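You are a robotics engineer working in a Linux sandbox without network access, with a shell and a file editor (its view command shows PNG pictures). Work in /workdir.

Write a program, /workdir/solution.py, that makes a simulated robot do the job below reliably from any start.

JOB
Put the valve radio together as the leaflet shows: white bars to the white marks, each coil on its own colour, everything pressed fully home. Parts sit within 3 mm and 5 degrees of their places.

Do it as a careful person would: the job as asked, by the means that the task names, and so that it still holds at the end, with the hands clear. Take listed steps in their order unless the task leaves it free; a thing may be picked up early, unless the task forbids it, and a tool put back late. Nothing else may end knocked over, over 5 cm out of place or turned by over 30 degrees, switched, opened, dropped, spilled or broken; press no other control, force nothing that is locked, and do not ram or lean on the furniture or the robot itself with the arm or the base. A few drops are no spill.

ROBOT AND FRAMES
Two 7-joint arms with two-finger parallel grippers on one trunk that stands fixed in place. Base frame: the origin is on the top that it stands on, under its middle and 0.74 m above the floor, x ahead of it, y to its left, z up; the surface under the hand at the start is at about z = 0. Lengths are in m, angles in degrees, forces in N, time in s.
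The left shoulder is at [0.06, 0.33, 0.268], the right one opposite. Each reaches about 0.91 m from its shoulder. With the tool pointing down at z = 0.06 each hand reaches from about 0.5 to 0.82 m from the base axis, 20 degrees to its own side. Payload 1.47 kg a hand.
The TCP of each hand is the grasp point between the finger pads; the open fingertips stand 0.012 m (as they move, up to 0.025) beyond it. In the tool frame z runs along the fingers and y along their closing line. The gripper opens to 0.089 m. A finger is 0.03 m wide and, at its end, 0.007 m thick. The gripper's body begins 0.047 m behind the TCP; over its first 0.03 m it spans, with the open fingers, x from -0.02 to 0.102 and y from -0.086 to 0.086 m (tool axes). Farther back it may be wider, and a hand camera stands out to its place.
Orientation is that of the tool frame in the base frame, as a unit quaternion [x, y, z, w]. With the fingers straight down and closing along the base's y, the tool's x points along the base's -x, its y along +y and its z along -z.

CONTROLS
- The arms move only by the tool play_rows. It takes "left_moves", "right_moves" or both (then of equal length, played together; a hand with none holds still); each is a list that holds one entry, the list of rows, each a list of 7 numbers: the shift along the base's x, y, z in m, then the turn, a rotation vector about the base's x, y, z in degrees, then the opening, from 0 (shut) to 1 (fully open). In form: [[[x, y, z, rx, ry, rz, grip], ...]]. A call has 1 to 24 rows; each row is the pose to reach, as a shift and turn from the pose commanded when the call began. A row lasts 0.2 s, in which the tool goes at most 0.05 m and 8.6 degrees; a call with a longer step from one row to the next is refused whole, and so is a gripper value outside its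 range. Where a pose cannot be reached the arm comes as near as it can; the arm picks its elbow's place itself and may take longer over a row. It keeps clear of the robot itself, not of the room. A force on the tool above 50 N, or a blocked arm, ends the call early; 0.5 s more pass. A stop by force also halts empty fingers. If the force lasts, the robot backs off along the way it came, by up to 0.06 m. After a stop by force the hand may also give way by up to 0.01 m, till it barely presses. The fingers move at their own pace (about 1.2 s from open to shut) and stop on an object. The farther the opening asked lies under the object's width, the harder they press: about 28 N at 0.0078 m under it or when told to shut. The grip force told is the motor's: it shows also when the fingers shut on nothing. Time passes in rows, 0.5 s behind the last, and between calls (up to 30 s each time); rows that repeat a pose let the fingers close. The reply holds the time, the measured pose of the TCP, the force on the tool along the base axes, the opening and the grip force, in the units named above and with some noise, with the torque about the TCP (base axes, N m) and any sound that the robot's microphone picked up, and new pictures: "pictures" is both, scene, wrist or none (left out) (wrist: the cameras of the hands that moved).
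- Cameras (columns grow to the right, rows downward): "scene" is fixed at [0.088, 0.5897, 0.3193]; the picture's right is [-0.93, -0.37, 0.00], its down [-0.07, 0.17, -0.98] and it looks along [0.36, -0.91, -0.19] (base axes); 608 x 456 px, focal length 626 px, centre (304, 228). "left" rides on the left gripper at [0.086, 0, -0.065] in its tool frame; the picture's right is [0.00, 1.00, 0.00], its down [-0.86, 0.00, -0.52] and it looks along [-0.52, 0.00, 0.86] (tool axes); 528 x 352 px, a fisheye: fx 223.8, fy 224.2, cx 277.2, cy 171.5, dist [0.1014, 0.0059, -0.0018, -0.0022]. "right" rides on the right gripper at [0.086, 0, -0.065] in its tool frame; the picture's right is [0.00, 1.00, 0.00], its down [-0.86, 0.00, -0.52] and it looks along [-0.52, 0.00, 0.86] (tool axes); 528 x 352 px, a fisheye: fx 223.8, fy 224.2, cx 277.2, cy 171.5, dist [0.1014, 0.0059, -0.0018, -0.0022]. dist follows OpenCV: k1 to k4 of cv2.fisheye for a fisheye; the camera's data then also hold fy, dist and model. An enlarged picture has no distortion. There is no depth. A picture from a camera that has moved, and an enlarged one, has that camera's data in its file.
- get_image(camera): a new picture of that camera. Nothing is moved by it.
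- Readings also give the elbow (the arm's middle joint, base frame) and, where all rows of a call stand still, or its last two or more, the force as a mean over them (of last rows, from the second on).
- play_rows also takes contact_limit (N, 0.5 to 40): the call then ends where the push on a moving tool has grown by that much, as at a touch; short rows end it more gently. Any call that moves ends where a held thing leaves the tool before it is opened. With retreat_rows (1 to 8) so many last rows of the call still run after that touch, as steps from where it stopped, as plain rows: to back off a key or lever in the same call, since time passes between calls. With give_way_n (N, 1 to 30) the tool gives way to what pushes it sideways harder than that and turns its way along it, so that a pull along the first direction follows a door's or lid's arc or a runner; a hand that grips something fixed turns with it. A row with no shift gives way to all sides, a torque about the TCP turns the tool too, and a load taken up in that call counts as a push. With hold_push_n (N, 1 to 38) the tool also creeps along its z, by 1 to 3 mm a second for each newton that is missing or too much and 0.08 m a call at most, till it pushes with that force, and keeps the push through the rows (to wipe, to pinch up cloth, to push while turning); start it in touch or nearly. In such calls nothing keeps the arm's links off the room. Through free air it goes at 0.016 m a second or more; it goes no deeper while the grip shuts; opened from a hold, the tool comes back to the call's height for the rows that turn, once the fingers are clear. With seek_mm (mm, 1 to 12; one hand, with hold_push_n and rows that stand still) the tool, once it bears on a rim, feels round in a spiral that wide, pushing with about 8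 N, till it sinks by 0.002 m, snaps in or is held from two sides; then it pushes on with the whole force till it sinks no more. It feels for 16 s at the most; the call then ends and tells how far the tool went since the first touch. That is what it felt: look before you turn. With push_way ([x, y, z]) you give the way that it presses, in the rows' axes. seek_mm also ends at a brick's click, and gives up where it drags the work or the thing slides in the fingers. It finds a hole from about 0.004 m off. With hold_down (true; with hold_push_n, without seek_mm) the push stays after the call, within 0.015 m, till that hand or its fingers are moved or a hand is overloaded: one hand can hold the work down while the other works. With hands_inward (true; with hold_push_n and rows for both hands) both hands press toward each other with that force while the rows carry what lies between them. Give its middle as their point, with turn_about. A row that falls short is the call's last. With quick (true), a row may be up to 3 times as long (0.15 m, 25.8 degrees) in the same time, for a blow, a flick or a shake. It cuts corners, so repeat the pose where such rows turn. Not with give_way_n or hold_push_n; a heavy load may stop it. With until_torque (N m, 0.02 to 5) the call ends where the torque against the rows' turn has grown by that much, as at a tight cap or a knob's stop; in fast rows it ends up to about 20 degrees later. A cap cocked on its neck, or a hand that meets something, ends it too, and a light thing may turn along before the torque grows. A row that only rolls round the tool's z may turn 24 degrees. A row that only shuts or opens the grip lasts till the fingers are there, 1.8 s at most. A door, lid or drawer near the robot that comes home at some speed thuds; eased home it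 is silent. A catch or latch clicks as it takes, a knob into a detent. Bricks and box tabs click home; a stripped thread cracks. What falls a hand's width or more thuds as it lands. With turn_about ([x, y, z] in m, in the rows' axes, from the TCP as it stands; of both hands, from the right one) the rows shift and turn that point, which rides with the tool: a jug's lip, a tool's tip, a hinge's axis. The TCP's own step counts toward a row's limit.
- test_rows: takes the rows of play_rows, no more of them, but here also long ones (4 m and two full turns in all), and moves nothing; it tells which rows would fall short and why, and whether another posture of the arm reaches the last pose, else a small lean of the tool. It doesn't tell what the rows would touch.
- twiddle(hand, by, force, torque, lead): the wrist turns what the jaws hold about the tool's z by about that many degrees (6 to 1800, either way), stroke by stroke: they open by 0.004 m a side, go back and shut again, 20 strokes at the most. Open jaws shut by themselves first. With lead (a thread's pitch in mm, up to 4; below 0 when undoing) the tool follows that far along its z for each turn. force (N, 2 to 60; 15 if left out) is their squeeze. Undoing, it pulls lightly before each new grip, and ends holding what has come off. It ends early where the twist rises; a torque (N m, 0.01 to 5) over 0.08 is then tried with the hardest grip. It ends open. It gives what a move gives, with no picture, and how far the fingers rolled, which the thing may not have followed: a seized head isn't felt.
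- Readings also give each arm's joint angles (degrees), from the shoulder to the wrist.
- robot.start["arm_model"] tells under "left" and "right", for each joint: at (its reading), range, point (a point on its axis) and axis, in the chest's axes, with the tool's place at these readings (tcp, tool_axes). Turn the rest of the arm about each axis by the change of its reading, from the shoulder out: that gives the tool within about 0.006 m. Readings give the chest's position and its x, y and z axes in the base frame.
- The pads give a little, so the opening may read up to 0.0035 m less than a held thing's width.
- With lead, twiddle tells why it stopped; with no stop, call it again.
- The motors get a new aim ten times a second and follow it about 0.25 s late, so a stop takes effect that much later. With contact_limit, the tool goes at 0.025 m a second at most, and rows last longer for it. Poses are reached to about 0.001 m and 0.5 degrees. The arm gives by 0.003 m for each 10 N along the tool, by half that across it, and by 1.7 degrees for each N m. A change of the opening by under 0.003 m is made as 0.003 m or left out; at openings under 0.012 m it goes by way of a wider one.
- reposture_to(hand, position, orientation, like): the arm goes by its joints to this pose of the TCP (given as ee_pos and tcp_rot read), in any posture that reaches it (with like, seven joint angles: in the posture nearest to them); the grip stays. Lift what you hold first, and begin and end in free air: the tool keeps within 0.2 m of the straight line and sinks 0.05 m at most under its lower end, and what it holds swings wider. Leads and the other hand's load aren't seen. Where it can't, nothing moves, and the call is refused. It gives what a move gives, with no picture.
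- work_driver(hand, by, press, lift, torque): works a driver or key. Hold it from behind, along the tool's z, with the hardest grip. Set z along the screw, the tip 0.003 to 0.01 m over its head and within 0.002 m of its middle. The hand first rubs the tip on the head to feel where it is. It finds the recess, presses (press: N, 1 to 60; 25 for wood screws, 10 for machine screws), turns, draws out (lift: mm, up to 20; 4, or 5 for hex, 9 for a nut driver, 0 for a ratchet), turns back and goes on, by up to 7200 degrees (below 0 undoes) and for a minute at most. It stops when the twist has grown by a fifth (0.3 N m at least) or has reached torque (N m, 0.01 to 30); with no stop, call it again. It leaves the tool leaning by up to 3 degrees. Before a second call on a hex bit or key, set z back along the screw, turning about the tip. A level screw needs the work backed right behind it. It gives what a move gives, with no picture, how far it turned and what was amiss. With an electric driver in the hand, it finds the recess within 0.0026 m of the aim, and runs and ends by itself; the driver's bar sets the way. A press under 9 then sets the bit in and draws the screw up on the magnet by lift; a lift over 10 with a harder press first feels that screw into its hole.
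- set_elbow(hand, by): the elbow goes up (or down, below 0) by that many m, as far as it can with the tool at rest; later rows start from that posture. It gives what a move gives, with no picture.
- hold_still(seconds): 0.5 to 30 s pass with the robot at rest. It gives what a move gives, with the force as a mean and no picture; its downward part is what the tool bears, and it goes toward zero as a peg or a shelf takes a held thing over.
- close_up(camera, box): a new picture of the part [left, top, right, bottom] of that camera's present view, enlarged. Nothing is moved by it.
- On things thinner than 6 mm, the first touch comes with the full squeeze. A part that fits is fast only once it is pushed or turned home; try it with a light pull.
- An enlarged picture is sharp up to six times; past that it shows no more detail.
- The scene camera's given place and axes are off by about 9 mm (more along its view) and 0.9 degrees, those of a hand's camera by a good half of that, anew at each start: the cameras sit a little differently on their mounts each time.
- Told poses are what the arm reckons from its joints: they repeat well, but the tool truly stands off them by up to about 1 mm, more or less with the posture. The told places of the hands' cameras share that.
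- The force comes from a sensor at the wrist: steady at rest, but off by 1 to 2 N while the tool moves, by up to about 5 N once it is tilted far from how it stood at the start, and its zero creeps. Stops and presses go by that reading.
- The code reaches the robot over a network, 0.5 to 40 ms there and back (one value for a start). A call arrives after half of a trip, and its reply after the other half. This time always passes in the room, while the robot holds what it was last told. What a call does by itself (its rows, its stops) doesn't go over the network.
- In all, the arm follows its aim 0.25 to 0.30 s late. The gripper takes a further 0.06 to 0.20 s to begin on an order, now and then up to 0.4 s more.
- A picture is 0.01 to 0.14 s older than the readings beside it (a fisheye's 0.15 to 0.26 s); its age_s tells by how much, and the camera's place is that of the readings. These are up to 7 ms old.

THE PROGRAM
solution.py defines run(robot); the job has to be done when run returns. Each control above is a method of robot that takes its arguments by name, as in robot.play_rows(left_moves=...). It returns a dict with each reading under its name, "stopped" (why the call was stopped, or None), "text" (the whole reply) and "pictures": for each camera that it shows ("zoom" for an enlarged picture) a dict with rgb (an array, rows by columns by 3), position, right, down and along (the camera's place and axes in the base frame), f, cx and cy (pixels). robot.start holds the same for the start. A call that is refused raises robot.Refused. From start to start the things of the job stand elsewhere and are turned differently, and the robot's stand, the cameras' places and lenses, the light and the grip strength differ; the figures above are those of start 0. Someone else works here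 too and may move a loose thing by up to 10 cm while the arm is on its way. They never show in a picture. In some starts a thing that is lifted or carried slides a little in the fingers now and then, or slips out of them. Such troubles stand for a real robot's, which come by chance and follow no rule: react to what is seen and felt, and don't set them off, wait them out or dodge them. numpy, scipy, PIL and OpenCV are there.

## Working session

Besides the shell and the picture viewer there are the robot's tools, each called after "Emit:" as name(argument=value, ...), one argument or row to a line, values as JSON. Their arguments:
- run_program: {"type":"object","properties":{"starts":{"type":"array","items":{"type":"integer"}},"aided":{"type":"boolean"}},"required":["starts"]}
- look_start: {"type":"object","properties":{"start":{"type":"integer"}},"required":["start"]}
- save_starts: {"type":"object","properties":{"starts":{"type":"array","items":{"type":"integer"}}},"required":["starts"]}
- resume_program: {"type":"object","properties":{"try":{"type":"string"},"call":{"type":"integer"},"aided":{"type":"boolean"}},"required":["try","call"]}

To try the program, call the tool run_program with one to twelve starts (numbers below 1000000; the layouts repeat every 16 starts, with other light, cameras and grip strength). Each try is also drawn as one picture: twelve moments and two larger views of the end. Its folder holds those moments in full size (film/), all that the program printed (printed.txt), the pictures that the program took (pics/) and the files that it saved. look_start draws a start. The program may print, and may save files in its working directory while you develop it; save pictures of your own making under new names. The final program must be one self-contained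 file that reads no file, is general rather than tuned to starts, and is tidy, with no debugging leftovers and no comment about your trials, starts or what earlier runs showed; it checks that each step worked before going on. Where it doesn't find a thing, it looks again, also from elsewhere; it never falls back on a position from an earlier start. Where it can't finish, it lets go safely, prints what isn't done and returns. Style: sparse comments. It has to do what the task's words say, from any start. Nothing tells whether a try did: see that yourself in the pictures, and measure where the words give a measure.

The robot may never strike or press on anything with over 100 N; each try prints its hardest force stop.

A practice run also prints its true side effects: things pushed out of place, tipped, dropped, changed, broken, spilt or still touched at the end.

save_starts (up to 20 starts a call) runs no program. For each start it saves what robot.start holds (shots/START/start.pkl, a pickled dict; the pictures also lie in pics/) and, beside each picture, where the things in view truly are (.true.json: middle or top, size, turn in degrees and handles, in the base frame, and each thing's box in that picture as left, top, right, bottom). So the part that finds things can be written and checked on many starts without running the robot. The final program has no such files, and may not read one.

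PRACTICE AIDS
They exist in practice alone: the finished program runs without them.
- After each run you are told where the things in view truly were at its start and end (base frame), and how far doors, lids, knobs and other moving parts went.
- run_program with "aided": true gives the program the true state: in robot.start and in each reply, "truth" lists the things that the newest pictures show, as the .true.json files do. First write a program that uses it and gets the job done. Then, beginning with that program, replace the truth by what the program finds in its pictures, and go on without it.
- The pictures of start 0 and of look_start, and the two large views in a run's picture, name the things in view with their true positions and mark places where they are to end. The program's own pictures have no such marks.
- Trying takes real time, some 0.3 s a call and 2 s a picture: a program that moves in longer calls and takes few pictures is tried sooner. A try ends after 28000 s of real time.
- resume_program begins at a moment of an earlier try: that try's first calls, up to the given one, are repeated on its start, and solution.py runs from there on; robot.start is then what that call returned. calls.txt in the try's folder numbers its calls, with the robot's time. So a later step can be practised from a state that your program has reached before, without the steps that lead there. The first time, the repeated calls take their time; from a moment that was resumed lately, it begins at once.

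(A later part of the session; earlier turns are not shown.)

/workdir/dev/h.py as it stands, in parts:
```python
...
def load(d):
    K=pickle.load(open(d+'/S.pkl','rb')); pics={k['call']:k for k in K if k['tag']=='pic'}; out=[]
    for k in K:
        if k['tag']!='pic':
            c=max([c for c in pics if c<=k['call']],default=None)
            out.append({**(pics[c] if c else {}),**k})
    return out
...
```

View /workdir/v/show.png

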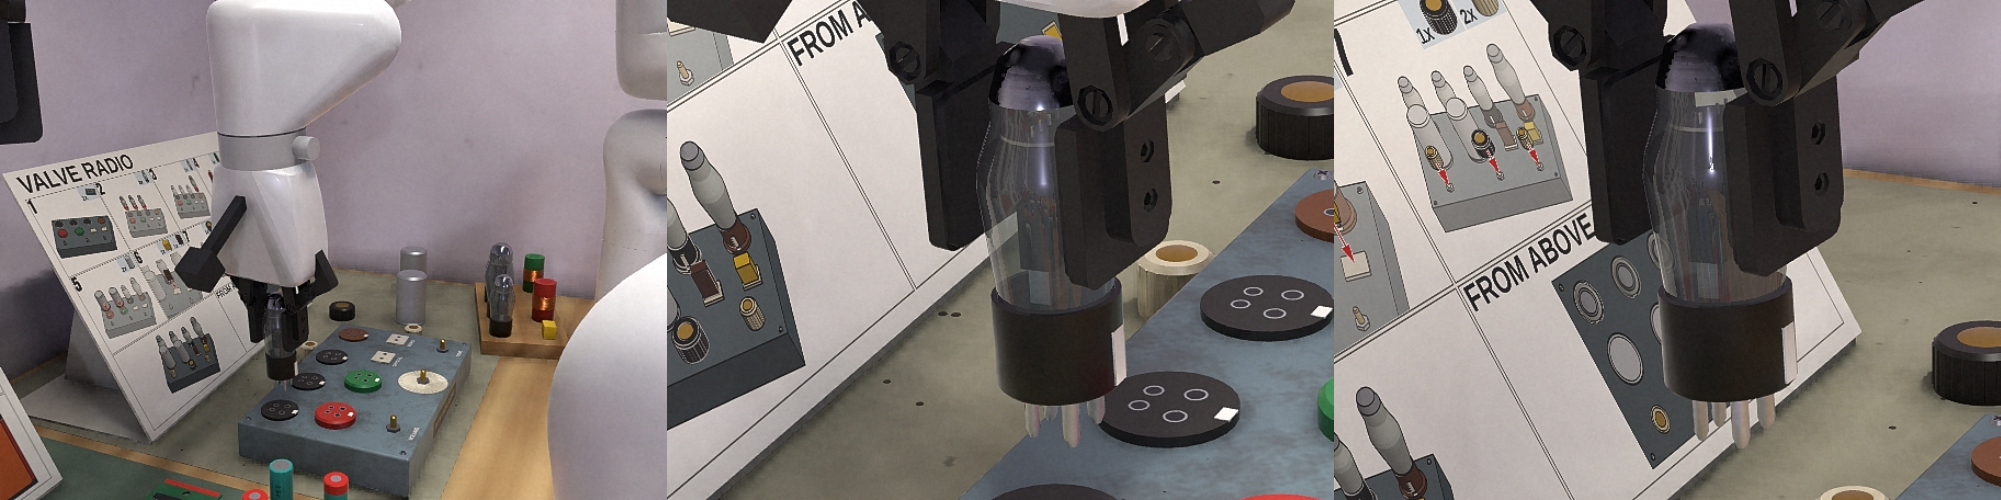

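```bash
cd /workdir && ls shots; python - <<'E'
import pickle,cv2,numpy as np,glob
np.set_printoptions(precision=2,suppress=True)
ims=[]
for s in sorted(int(d.split('/')[1]) for d in glob.glob('shots/*')):
    p=pickle.load(open(f'shots/{s}/start.pkl','rb'))['pictures']['scene']
    print(s,np.array(p['position']),np.array(p['along']),round(p['f']),p.get('model'),p.get('dist'))
    if s in (1,3,4,5,11,14,9,13,6): 
        im=p['rgb'].copy(); cv2.putText(im,str(s),(5,20),0,.7,(255,255,0),2); ims.append(im)
cv2.imwrite('v/show.png',cv2.resize(np.vstack([np.hstack(ims[i:i+3]) for i in (0,3,6)]),None,fx=.8,fy=.8)[...,::-1])
E
```

```text
0
1
10
11
12
13
14
15
2
3
4
5
6
7
8
9
0 [0.09 0.59 0.32] [ 0.36 -0.91 -0.19] 626 None None
1 [0.08 0.04 0.95] [ 0.28 -0.23 -0.93] 626 None None
2 [-0.14  0.34  0.64] [ 0.54 -0.63 -0.55] 626 None None
3 [ 0.06 -0.33  1.06] [ 0.18 -0.12 -0.98] 621 None None
4 [0.01 0.29 0.76] [ 0.23 -0.69 -0.69] 563 None None
5 [0.09 0.59 0.37] [ 0.37 -0.89 -0.26] 626 None None
6 [0.12 0.58 0.35] [ 0.31 -0.92 -0.24] 626 None None
7 [-0.35  0.32  0.43] [ 0.65 -0.69 -0.32] 578 None None
8 [0.08 0.01 0.95] [ 0.28 -0.2  -0.94] 571 None None
9 [-0.27  0.33  0.5 ] [ 0.56 -0.7  -0.43] 626 None None
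10 [0.07 0.57 0.42] [ 0.4  -0.85 -0.34] 626 None None
11 [-0.11 -0.06  0.79] [ 0.37 -0.44 -0.82] 232 None None
12 [ 0.09 -0.15  1.01] [ 0.12 -0.15 -0.98] 618 None None
13 [-0.25  0.32  0.62] [ 0.58 -0.62 -0.52] 528 None None
14 [-0.14 -0.17  1.35] [ 0.25 -0.22 -0.94] 626 None None
15 [-0.09 -0.02  0.78] [ 0.48 -0.17 -0.86] 235 None None
```

View /workdir/v/show.png

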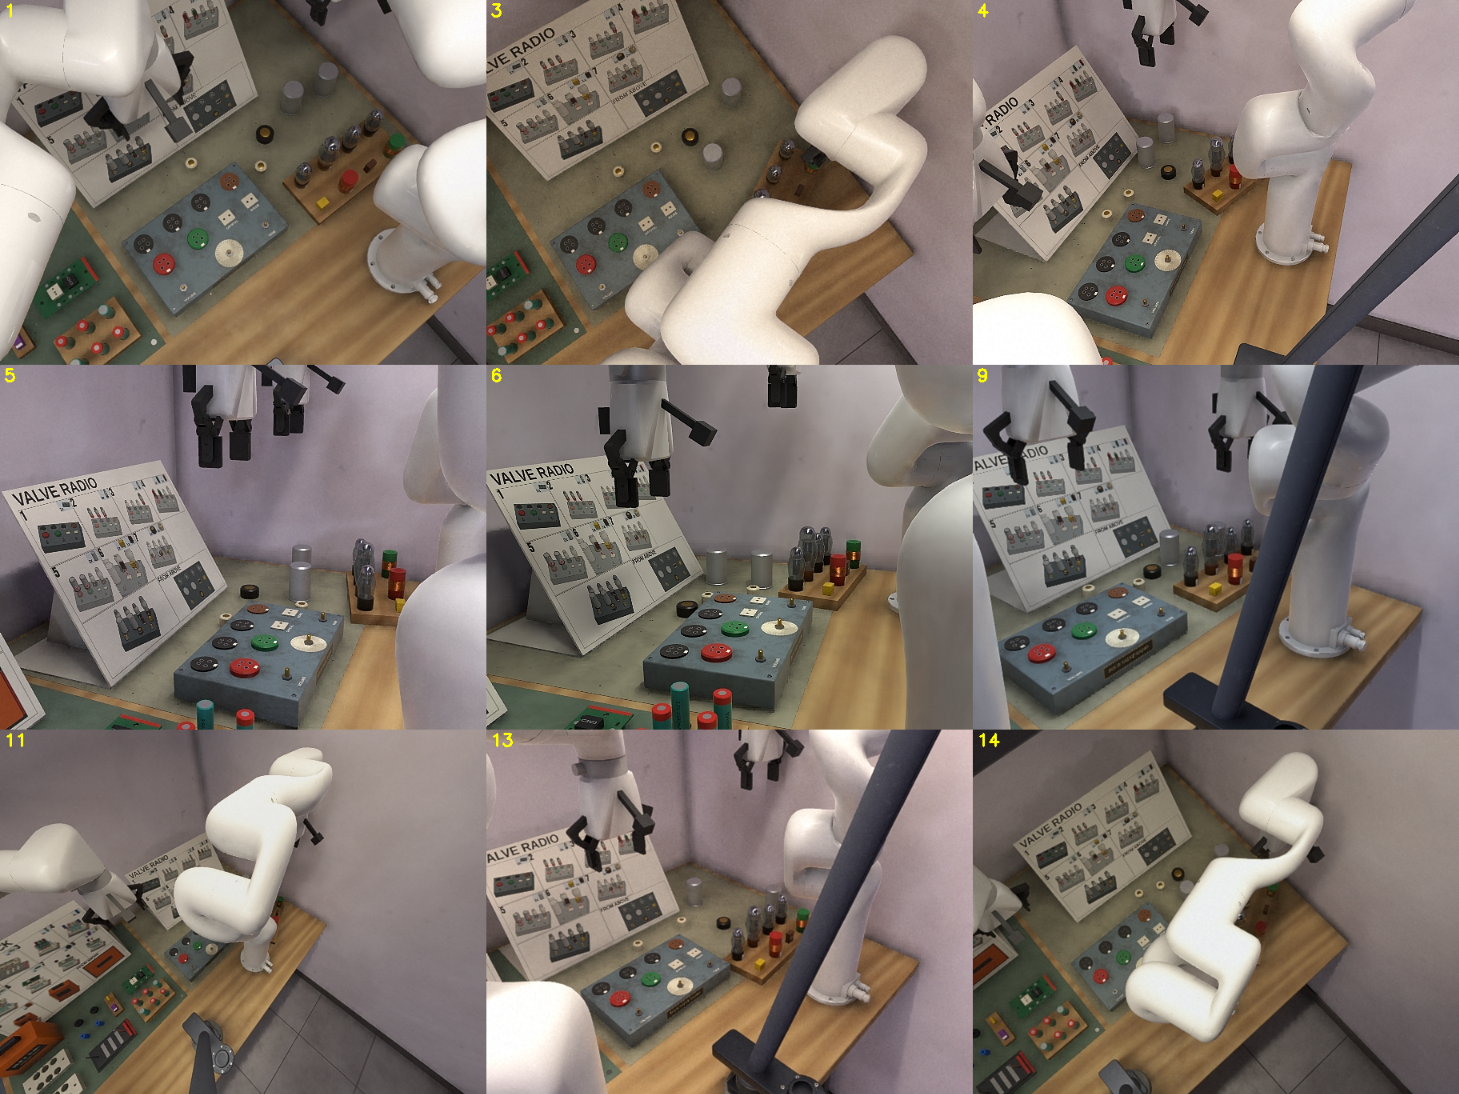

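```bash
cd /workdir && for s in 4 7 8; do echo == $s; grep 'TROUBLE\|SLID\|MISSED\|refused\|not in reach\| plan ' runs/015_start$s/log.txt | cut -c1-60 | tr '\n' ';'; echo; done; grep -v '  jump' runs/015_start7/log.txt | cut -c1-150 | awk '/^can plan/{n++} n>=2' | grep -v 'locate\|in hand' | head -90; python - <<'E'
import pickle,numpy as np
for s in range(16):
    p=pickle.load(open(f'shots/{s}/start.pkl','rb')); print(s,p['left_ee_pos'],p['left_joint angles'])
E
```

```text
== 4
small valve plan -40 -40 0 cost 1 tight 0 0 stops 0 0 lift 1;small valve plan -120 -120 0 cost 9 tight 0 0 stops 0 0 lift;small valve plan -70 -70 -10 cost 13 tight 0 0 stops 0 0 lif;big valve plan -40 -40 0 cost 0 tight 0 0 stops 0 0 lift 170;red coil plan -40 -40 5 cost 5 tight 0 0 stops 3 0 lift 170 ;green coil plan 0 0 0 cost 4 tight 0 0 stops 0 0 lift 170 [-;can plan 120 -180 0 cost 0 tight 0 0 stops 0 0 lift 190 [-20;can plan -90 -20 -5 cost 4 tight 0 0 stops 2 1 lift 190 [ -8;crystal plan 0 -180 5 cost 4 tight 0 0 stops 0 0 lift 170 [-;plug plan -180 0 -10 cost 15 tight 0 0 stops 1 8 lift 170 [-; SLID [-0.27  0.18  0.25] [-0.   1.4  0. ];black knob plan 10 70 0 cost 1 tight 0 0 stops 0 0 lift 190 ;cream knob plan 110 160 0 cost 1 tight 0 0 stops 0 0 lift 19; MISSED 9.25896235988668; SLID [ 0.48 -0.23  0.08] [-0.    1.77 -0.  ];cream knob plan 130 140 -5 cost 3 tight 0 0 stops 0 0 lift 1;
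== 7
small valve plan -40 -40 0 cost 2 tight 1 0 stops 0 1 lift 1;small valve plan -40 -40 5 cost 4 tight 1 0 stops 0 0 lift 1;small valve plan -40 -40 0 cost 5 tight 0 0 stops 4 0 lift 1;big valve plan -20 -20 0 cost 1 tight 0 0 stops 1 0 lift 169;red coil plan -20 -20 15 cost 7 tight 0 0 stops 0 1 lift 169;green coil plan 10 10 10 cost 9 tight 0 0 stops 1 1 lift 169;can plan -90 -30 0 cost 0 tight 0 0 stops 0 0 lift 189 [ -8.;can plan -70 10 -10 cost 4 tight 0 0 stops 0 0 lift 189 [ -4;crystal plan -180 0 -15 cost 8 tight 0 0 stops 1 0 lift 169 ; SLID [-1.83  0.05  0.86] [-0.   -1.86  0.  ];plug plan -180 0 -10 cost 7 tight 0 0 stops 1 0 lift 169 [ 1;black knob plan -170 -120 0 cost 1 tight 0 0 stops 0 1 lift ;cream knob plan 100 150 0 cost 1 tight 0 0 stops 1 0 lift 18;cream knob plan -140 -140 0 cost 2 tight 0 0 stops 1 2 lift ;
== 8
small valve plan -40 -40 0 cost 2 tight 1 0 stops 0 1 lift 1;small valve plan -40 -40 5 cost 6 tight 1 0 stops 2 0 lift 1;small valve plan -100 -100 -5 cost 11 tight 0 0 stops 0 0 li;big valve plan -40 -40 0 cost 1 tight 0 0 stops 0 0 lift 171;red coil plan -40 -40 0 cost 1 tight 0 0 stops 1 0 lift 171 ;green coil plan 20 20 10 cost 8 tight 0 0 stops 0 1 lift 171;can plan 90 150 0 cost 1 tight 0 0 stops 0 0 lift 191 [ -2. ;can plan -80 -20 0 cost 2 tight 0 0 stops 1 1 lift 191 [ -24;crystal plan -180 -180 0 cost 2 tight 0 0 stops 0 1 lift 171;plug plan -180 0 -5 cost 5 tight 0 0 stops 0 1 lift 171 [ 12; SLID [-1.13  0.1   1.16] [-0.    1.13  0.  ];black knob plan -160 -120 0 cost 1 tight 0 0 stops 0 0 lift ;cream knob plan 140 170 0 cost 1 tight 0 0 stops 1 0 lift 19;cream knob plan 120 -120 -5 cost 4 tight 0 0 stops 0 0 lift ;
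can plan -70 10 -10 cost 4 tight 0 0 stops 0 0 lift 189 [ -42.  -22.   21.  135.    0.   59. -132.]
 gripped 45.6 (array([ 0.39,  0.15, -0.04]), array([ 0.3 , -0.14,  0.22]))
 chassis [ 0.1 -0.3 -0. ] q0.68 1 [ 0.26 -0.37 -0.  ]
   push [0.54 0.31 0.85] [-0.3 -0.5  2.5] 0
   push [0.59 0.18 1.16] [0.6 0.5 2.1] 0
   push [0.89 0.58 0.96] [-0.3 -0.6  6.1] 0
   push [0.69 0.68 0.76] [ 0.  -0.4  7.8] 0
   push [0.69 0.78 0.66] [ 0.  -0.3 10.8] 0
   push [0.89 0.78 0.56] [-0.3 -0.9 14.8] 0
   push [1.39 0.68 0.66] [-1.6 -0.9 18.5] 0
   push [1.29 1.18 0.36] [-1.3 -1.3 21.5] 0
 DONE  [ 0.76 -0.14 -0.56] q0.80 bar None TRUTH green coil [323. -47.  72.] yaw 90.0 tilt 1
crystal plan -180 0 -15 cost 8 tight 0 0 stops 1 0 lift 169 [-23. -52.   1. 155.  -0.  92.  -4.]
 gripped 20.9 (array([-0.12,  0.04,  0.21]), array([-0.03,  0.03,  0.12]))
 SLID [-1.83  0.05  0.86] [-0.   -1.86  0.  ]
 chassis [ 0.2  -0.56 -0.  ] q0.55 4 [ 0.26 -0.62 -0.  ]
   push [1.15 0.38 9.19] [ 1.7  0.  -0.3] -11
   push [0.95 0.08 8.39] [2.7 0.6 1.8] -14
   push [0.95 0.08 6.89] [2.2 0.3 3.7] -52
   push [1.25 0.28 5.59] [ 1.  -0.8  6.7] -57
   push [1.05 0.18 4.89] [ 1.3 -1.4  8.8] -34
   push [0.49 0.09 5.04] [-0.4 -1.1  1.4] 0
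   push [0.69 0.39 5.04] [-0.6 -0.4  4.1] 0
   push [1.09 0.59 4.94] [-1.3 -1.4  8.6] 0
   push [1.29 0.79 4.44] [-1.7 -0.7 11.3] 0
   push [0.39 0.09 1.54] [-0.9  0.1  9.3] 0
  HEARD 502 snap
   push [0.19 0.09 0.14] [-0.2 -0.2  9.2] 0
 DONE snap [-0.05  0.71  0.35] q0.74 bar None TRUTH brown crystal [ 323. -115.   55.] yaw -90.0 tilt 1
plug plan -180 0 -10 cost 7 tight 0 0 stops 1 0 lift 169 [ 16. -50.  -4. 156.   2.  82.  32.]
 gripped 20.9 (array([-0.03, -0.13,  0.74]), array([-0.06, -0.11,  0.18]))
 chassis [ 0.02 -0.61 -0.  ] q0.71 2 [ 0.36 -0.66 -0.  ]
   push [0.5  0.3  6.86] [ 1.8  0.2 -3.1] 29
   push [0.4  0.3  7.36] [1.  0.2 2.7] 29
   push [0.4  0.3  6.46] [ 0.2 -0.4  4.8] 31
   push [0.7  0.4  5.26] [-1.2 -0.8  7.6] 13
   push [0.7  0.3  4.86] [-2.3 -1.3 10.2] 4
   push [1.06 0.23 5.  ] [ 0.  -0.1  0.9] 0
   push [0.96 0.23 5.  ] [-0.2  0.1  4.5] 0
   push [1.26 0.43 4.9 ] [-1.6 -0.2  8.9] 0
   push [1.06 1.03 4.7 ] [-0.7 -1.  11.8] 0
   push [0.76 0.33 1.9 ] [-0.5  0.   9.3] 0
  HEARD 551 snap
   push [0.46 0.13 0.1 ] [ 0.8 -0.4  9.9] 0
 DONE snap [ 0.36  0.74 -1.11] q0.67 bar None TRUTH yellow voltage plug [ 323. -170.   50.] yaw -90.0 tilt 0
black knob plan -170 -120 0 cost 1 tight 0 0 stops 0 1 lift 189 [  5. -23.  -1. 141.  -0.  62.  -6.]
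 gripped 37.6 (array([ 0.06, -0.05, -0.27]), array([-0.21, -0.25,  0.1 ]))
 chassis [0.27 0.21 0.  ] q0.55 0 0
   push [-0.33  0.24  0.91] [ 0.2 -0.1  0.5] 0
   push [-0.13  0.44  0.81] [-1.1 -1.4  5.1] 0
   push [-0.13  0.44  0.71] [-1.4 -2.5  9.6] 0
   push [0.07 0.34 0.71] [-4.5 -2.6 14.6] 0
   push [-0.03  0.34  0.71] [-2.4 -4.1 16.3] 0
   push [-0.03  0.34  0.61] [-1.5 -3.6 17.7] 0
   push [-0.03  0.24  0.61] [-2.7 -1.7 18.8] 0
   push [-0.03  0.14  0.61] [-1.9 -1.1 20. ] 0
   push [-0.08  0.12  0.59] [-0.1  0.2  1.4] 0
   push [0.52 0.72 0.59] [-0.2  0.   4.7] 0
   push [0.52 0.72 0.59] [-1.5 -1.9 10. ] 0
   push [0.42 0.72 0.49] [-1.5 -2.8 13.5] 0
 DONE  [-0.63 -0.11  0.18] q0.87 bar None TRUTH big black knob [266. -77.  56.] yaw 171.0 tilt 0
cream knob plan 100 150 0 cost 1 tight 0 0 stops 1 0 lift 189 [ 10. -11.  -4. 131.  -1.  61.  86.]
 gripped 23.599999999999998 (array([ 0.15, -0.18, -0.07]), array([ 0.09, -0.07, -0.02]))
 chassis [ 0.53 -0.16 -0.  ] q0.81 0 0
   push [-0.04  0.32  0.7 ] [0.2 0.2 0.1] 0
   push [0.06 0.42 0.6 ] [-1.  -1.5  4.3] 0
   push [-0.04  0.32  0.5 ] [-0.8 -2.1  8. ] 0
   push [0.06 0.32 0.4 ] [-3.1 -2.9 12.7] 0
   push [0.06 0.22 0.3 ] [-2.8 -3.6 15.9] 0
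  HEARD 639 snap
   push [-0.14 -0.18 -0.7 ] [-1.5 -2.6 15.5] 0
 DONE snap [-0.03  0.29 -0.4 ] q0.84 bar None TRUTH small cream knob [266.  27.  55.] yaw 135.0 tilt 0
cream knob plan -140 -140 0 cost 2 tight 0 0 stops 1 2 lift 189 [ 39.  -3. -10. 122.  -1.  61. -10.]
 gripped 23.599999999999998 (array([0.4 , 0.02, 0.23]), array([ 0.25, -0.03, -0.12]))
 chassis [0.32 0.15 0.  ] q0.67 0 0
   push [-0.15 -0.08  0.92] [0.  0.3 0.5] 0
   push [0.05 0.12 0.72] [-1.8 -0.7  5.2] 0
   push [0.05 0.12 0.62] [-2.7 -1.4 10.1] 0
  HEARD 675 snap
   push [-0.15  0.32 -0.48] [-4.1 -3.2 14. ] 0
 DONE snap [-0.13  0.21 -0.5 ] q0.83 bar None TRUTH small cream knob [ 266. -163.   55.] yaw 110.0 tilt 0
calls 682 real 1177 cpu 160
0 [0.3865, -0.0636, 0.2814] [45.5, 6.5, 5.2, 100.4, -0.6, 73.2, -129.2]
1 [0.4555, -0.0811, 0.3006] [35.1, 19.2, 13.9, 80.9, -4.6, 80.4, -131.0]
2 [0.3835, -0.0775, 0.3024] [48.0, 8.1, 3.8, 94.9, -0.5, 77.0, -128.0]
3 [0.514, -0.0212, 0.2754] [19.6, 20.8, 22.7, 83.8, -8.1, 77.1, -137.2]
4 [0.4626, -0.0119, 0.2652] [30.0, 10.2, 11.3, 98.5, -2.1, 71.5, -138.2]
5 [0.3862, -0.0596, 0.3109] [45.0, 5.7, 5.3, 96.6, -0.5, 77.8, -129.7]
6 [0.4583, -0.0575, 0.2324] [37.9, 16.5, 7.2, 95.4, -2.1, 68.3, -134.3]
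7 [0.3867, -0.0598, 0.3047] [44.9, 5.8, 5.4, 97.4, -0.6, 76.8, -129.6]
8 [0.4619, -0.0253, 0.3525] [31.7, 12.6, 11.5, 81.2, -2.5, 86.5, -136.8]
9 [0.3859, -0.0644, 0.2972] [45.5, 6.4, 5.3, 97.9, -0.7, 75.7, -129.0]
10 [0.4556, -0.0823, 0.2905] [42.2, 18.8, 5.0, 82.5, -1.7, 78.6, -132.8]
11 [0.3845, -0.0751, 0.3062] [48.1, 7.8, 3.5, 94.6, -0.5, 77.5, -128.3]
12 [0.4538, -0.0913, 0.2548] [43.3, 20.2, 4.6, 86.3, -1.7, 73.5, -132.0]
13 [0.3877, -0.056, 0.3055] [44.4, 5.3, 5.6, 98.0, -0.5, 76.8, -129.9]
14 [0.46, -0.0498, 0.2551] [39.6, 15.0, 4.5, 93.7, -1.2, 71.3, -135.7]
15 [0.4602, -0.0522, 0.2327] [39.8, 15.9, 4.4, 96.1, -1.3, 68.0, -135.4]
```

```bash
cd /workdir && for s in 4 7 8; do echo == $s; grep -v '  jump' runs/015_start$s/log.txt | awk '/ plan /{name=$1" "$2} /push/{pp=p; p=$0} /DONE/{print name, pp, p, substr($0,1,40)}' | tr -s ' '; done
```

```text
== 4
small valve push [1.34 1.45 4.36] [-0.5 -0.3 13.9] 0 push [1.64 1.15 4.06] [-0.7 -0.3 16.8] 0 DONE snap [ 0.09 -0.03 -0.64] q0.50 bar
small valve push [1.58 1.29 4.23] [-0.4 0.2 15. ] 0 push [1.78 1.49 3.73] [-0.7 0. 17.6] 0 DONE snap [-0.15 0.18 1.1 ] q0.48 bar
small valve push [1.76 0.9 4.1 ] [-0.5 0.1 15.4] 0 push [0.96 0.8 0.1 ] [ 0.1 -0.2 12.2] 0 DONE snap [-0.45 0.02 0.65] q0.45 bar
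big valve push [1.71 0.2 3.87] [-0.6 0.1 17.8] 0 push [ 1.11 0.6 -0.13] [ 0.4 1.1 15.3] 0 DONE snap [-0.3 -0.33 4.05] q0.40 bar
red coil push [1.7 1.56 4.12] [-1.1 -0.2 21.1] 0 push [ 0.1 0.56 -0.28] [-1.5 -0.9 18.8] 0 DONE snap [ 0.06 -0.34 -0.66] q0.67 bar
green coil push [0.33 1.47 4. ] [-3.5 0. 23.7] 0 push [-0.37 0.67 -0.2 ] [-0.1 0.4 17.5] 0 DONE snap [ 0.04 -0.17 -0.34] q0.61 bar
can plan push [0.45 0.64 0.52] [-1.6 -1. 11.4] 0 push [0.25 1.34 0.32] [-2.1 -0.5 14.3] 0 DONE [-0.42 -0.13 -0.52] q0.61 bar Non
can plan push [0.83 0.34 0.5 ] [-1.7 -0.9 15.1] 0 push [0.73 0.64 0.4 ] [-1.3 -0.9 16.5] 0 DONE [ 0.11 -0.13 2.86] q0.43 bar Non
crystal plan push [0.32 0.85 3.97] [-3.5 -0.7 22.4] 0 push [-0.28 0.45 -0.03] [-2. 0.8 17.2] 0 DONE snap [ 0.17 0.15 -0.4 ] q0.85 bar
plug plan push [0.19 0.2 1.53] [-0.7 0.1 9.3] 0 push [ 0.29 0.1 -0.07] [-0.7 0.4 11.1] 0 DONE snap [ 0.23 0.09 -0.84] q0.60 bar
black knob push [0.54 1.02 0.59] [ 0.3 -0.1 1.2] 0 push [0.74 1.12 0.49] [-1.1 -1.2 5.6] 0 DONE [-0.06 -0.45 -0.37] q0.86 bar Non
cream knob push [-0.19 0.59 0.58] [-0.8 -1.1 4.6] 0 push [-0.19 0.59 0.48] [-1.8 -1.5 8.9] 0 DONE [-0.12 -0.31 0.09] q0.81 bar Non
cream knob push [0.28 0.09 0.34] [-4.7 -3.7 18.1] 0 push [ 0.28 0.09 -0.96] [-2.2 0.9 16.2] 0 DONE snap [ 0.03 -0.21 -1.17] q0.81 bar
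== 7
small valve push [1. 1.75 3.95] [-0.5 -0.5 16.6] 0 push [ 0.8 -0.15 -0.05] [ 0.4 -0.9 13.7] 0 DONE snap [-0.09 -0.04 -0.67] q0.56 bar
small valve push [0.84 1.12 3.83] [-0.3 -0.1 16.6] 0 push [0.64 0.62 0.13] [ 0.1 0.2 12.6] 0 DONE snap [-0.37 -0.16 -0.01] q0.46 bar
small valve push [1.42 1.52 4.21] [-0.2 -0.2 17.1] 0 push [ 1.02 0.22 -0.09] [ 0.7 0.7 13.2] 0 DONE snap [-0.14 -0.24 -2.83] q0.47 bar
big valve push [2.03 0.22 4.09] [-0.1 -0.1 17. ] 0 push [1.13 0.52 0.09] [ 1.2 0.3 14.5] 0 DONE snap [-0.08 -0.35 -3.43] q0.50 bar
red coil push [0.94 0.82 3.96] [-0.2 -1.7 15.8] 0 push [ 0.54 0.42 -0.04] [ 0. -0.1 11.5] 0 DONE snap [-0.42 -0.23 -1.05] q0.71 bar
green coil push [-0.34 0.6 4.06] [-2.8 -1.2 25.8] 0 push [-0.74 -0.2 -0.04] [-1.5 -0.7 22. ] 0 DONE snap [ 0.02 -0.16 -0.8 ] q0.69 bar
can plan push [0.97 1.38 0.56] [-0.2 -0.3 11. ] 0 push [ 0.17 0.18 -0.34] [-1.9 -4.3 16.2] 0 DONE snap [ 0.91 -0.34 -1.46] q0.63 bar
can plan push [1.39 0.68 0.66] [-1.6 -0.9 18.5] 0 push [1.29 1.18 0.36] [-1.3 -1.3 21.5] 0 DONE [ 0.76 -0.14 -0.56] q0.80 bar Non
crystal plan push [0.39 0.09 1.54] [-0.9 0.1 9.3] 0 push [0.19 0.09 0.14] [-0.2 -0.2 9.2] 0 DONE snap [-0.05 0.71 0.35] q0.74 bar
plug plan push [0.76 0.33 1.9 ] [-0.5 0. 9.3] 0 push [0.46 0.13 0.1 ] [ 0.8 -0.4 9.9] 0 DONE snap [ 0.36 0.74 -1.11] q0.67 bar
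black knob push [0.52 0.72 0.59] [-1.5 -1.9 10. ] 0 push [0.42 0.72 0.49] [-1.5 -2.8 13.5] 0 DONE [-0.63 -0.11 0.18] q0.87 bar Non
cream knob push [0.06 0.22 0.3 ] [-2.8 -3.6 15.9] 0 push [-0.14 -0.18 -0.7 ] [-1.5 -2.6 15.5] 0 DONE snap [-0.03 0.29 -0.4 ] q0.84 bar
cream knob push [0.05 0.12 0.62] [-2.7 -1.4 10.1] 0 push [-0.15 0.32 -0.48] [-4.1 -3.2 14. ] 0 DONE snap [-0.13 0.21 -0.5 ] q0.83 bar
== 8
small valve push [0.77 1.61 4.84] [-0.2 -0.1 15.5] 0 push [1.17 1.01 4.34] [-0.2 0. 16.8] 0 DONE snap [-0.05 -0.16 -0.05] q0.56 bar
small valve push [1.75 1.04 4.65] [ 0. -0.1 16.4] 0 push [0.75 0.84 0.55] [ 0.7 0.5 13.7] 0 DONE snap [-0.35 -0.04 -0.57] q0.53 bar
small valve push [2.02 1.4 4.36] [-0.2 -0.5 17.1] 0 push [0.62 0.3 0.56] [ 1.3 0.3 13.3] 0 DONE snap [-0.13 0.14 1.99] q0.44 bar
big valve push [1.31 1.13 4.67] [-0.6 0.2 16.5] 0 push [0.61 1.03 0.67] [ 0.1 0.8 12.9] 0 DONE snap [-0.33 -0.6 0.17] q0.43 bar
red coil push [0.08 1.39 4.25] [-1.2 -0.9 28.2] 0 push [-0.32 0.19 0.45] [-2.5 -1.6 25.7] 0 DONE snap [-0.19 -0.52 -0.09] q0.74 bar
green coil push [-0.03 0.67 4.36] [-2.6 -1.3 22.3] 0 push [-0.23 -0.13 0.56] [-0.4 0. 17.6] 0 DONE snap [-0.01 -0.44 -0.5 ] q0.68 bar
can plan push [1.66 1.58 0.75] [ 0. -0.4 17.4] 0 push [0.36 0.38 0.25] [-2.9 -4.1 22. ] 0 DONE snap [-0.56 0.45 -0.95] q0.60 bar
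can plan push [0.97 1.39 0.96] [-1.4 -0.2 15.6] 0 push [-0.23 -0.01 0.26] [-4.9 -4.4 20.6] 0 DONE snap [ 0.77 0.09 -2.24] q0.81 bar
crystal plan push [0.18 0.6 2.87] [-1.1 -0.5 10.9] 0 push [-0.02 0.3 0.97] [-0.2 -1. 10.7] 0 DONE snap [-0.05 0.06 1.72] q0.97 bar
plug plan push [-0.45 0.15 4.67] [-1.7 -1.5 13.2] 0 push [-0.45 -0.05 1.17] [-0.3 -1.1 9.5] 0 DONE snap [ 0.02 0.44 -0.78] q0.68 bar
black knob push [0.43 0.17 1.17] [-1.5 -0.7 20. ] 0 push [0.43 0.27 1.07] [-0.5 -2.7 22.3] 0 DONE [ 0.05 0.06 -0.16] q0.89 bar Non
cream knob push [0.24 0.36 1.15] [-1.6 -3.8 17.6] 0 push [0.24 0.26 1.05] [-3. -3.1 21.1] 0 DONE [-0.01 -0.63 0.45] q0.82 bar Non
cream knob push [ 0.29 -0.13 0.02] [ 0.2 -1.9 10.7] 0 push [ 0.19 -0.33 -0.78] [-3.8 -2. 15.2] 0 DONE snap [ 0.1 -0.19 -0.29] q0.86 bar
```

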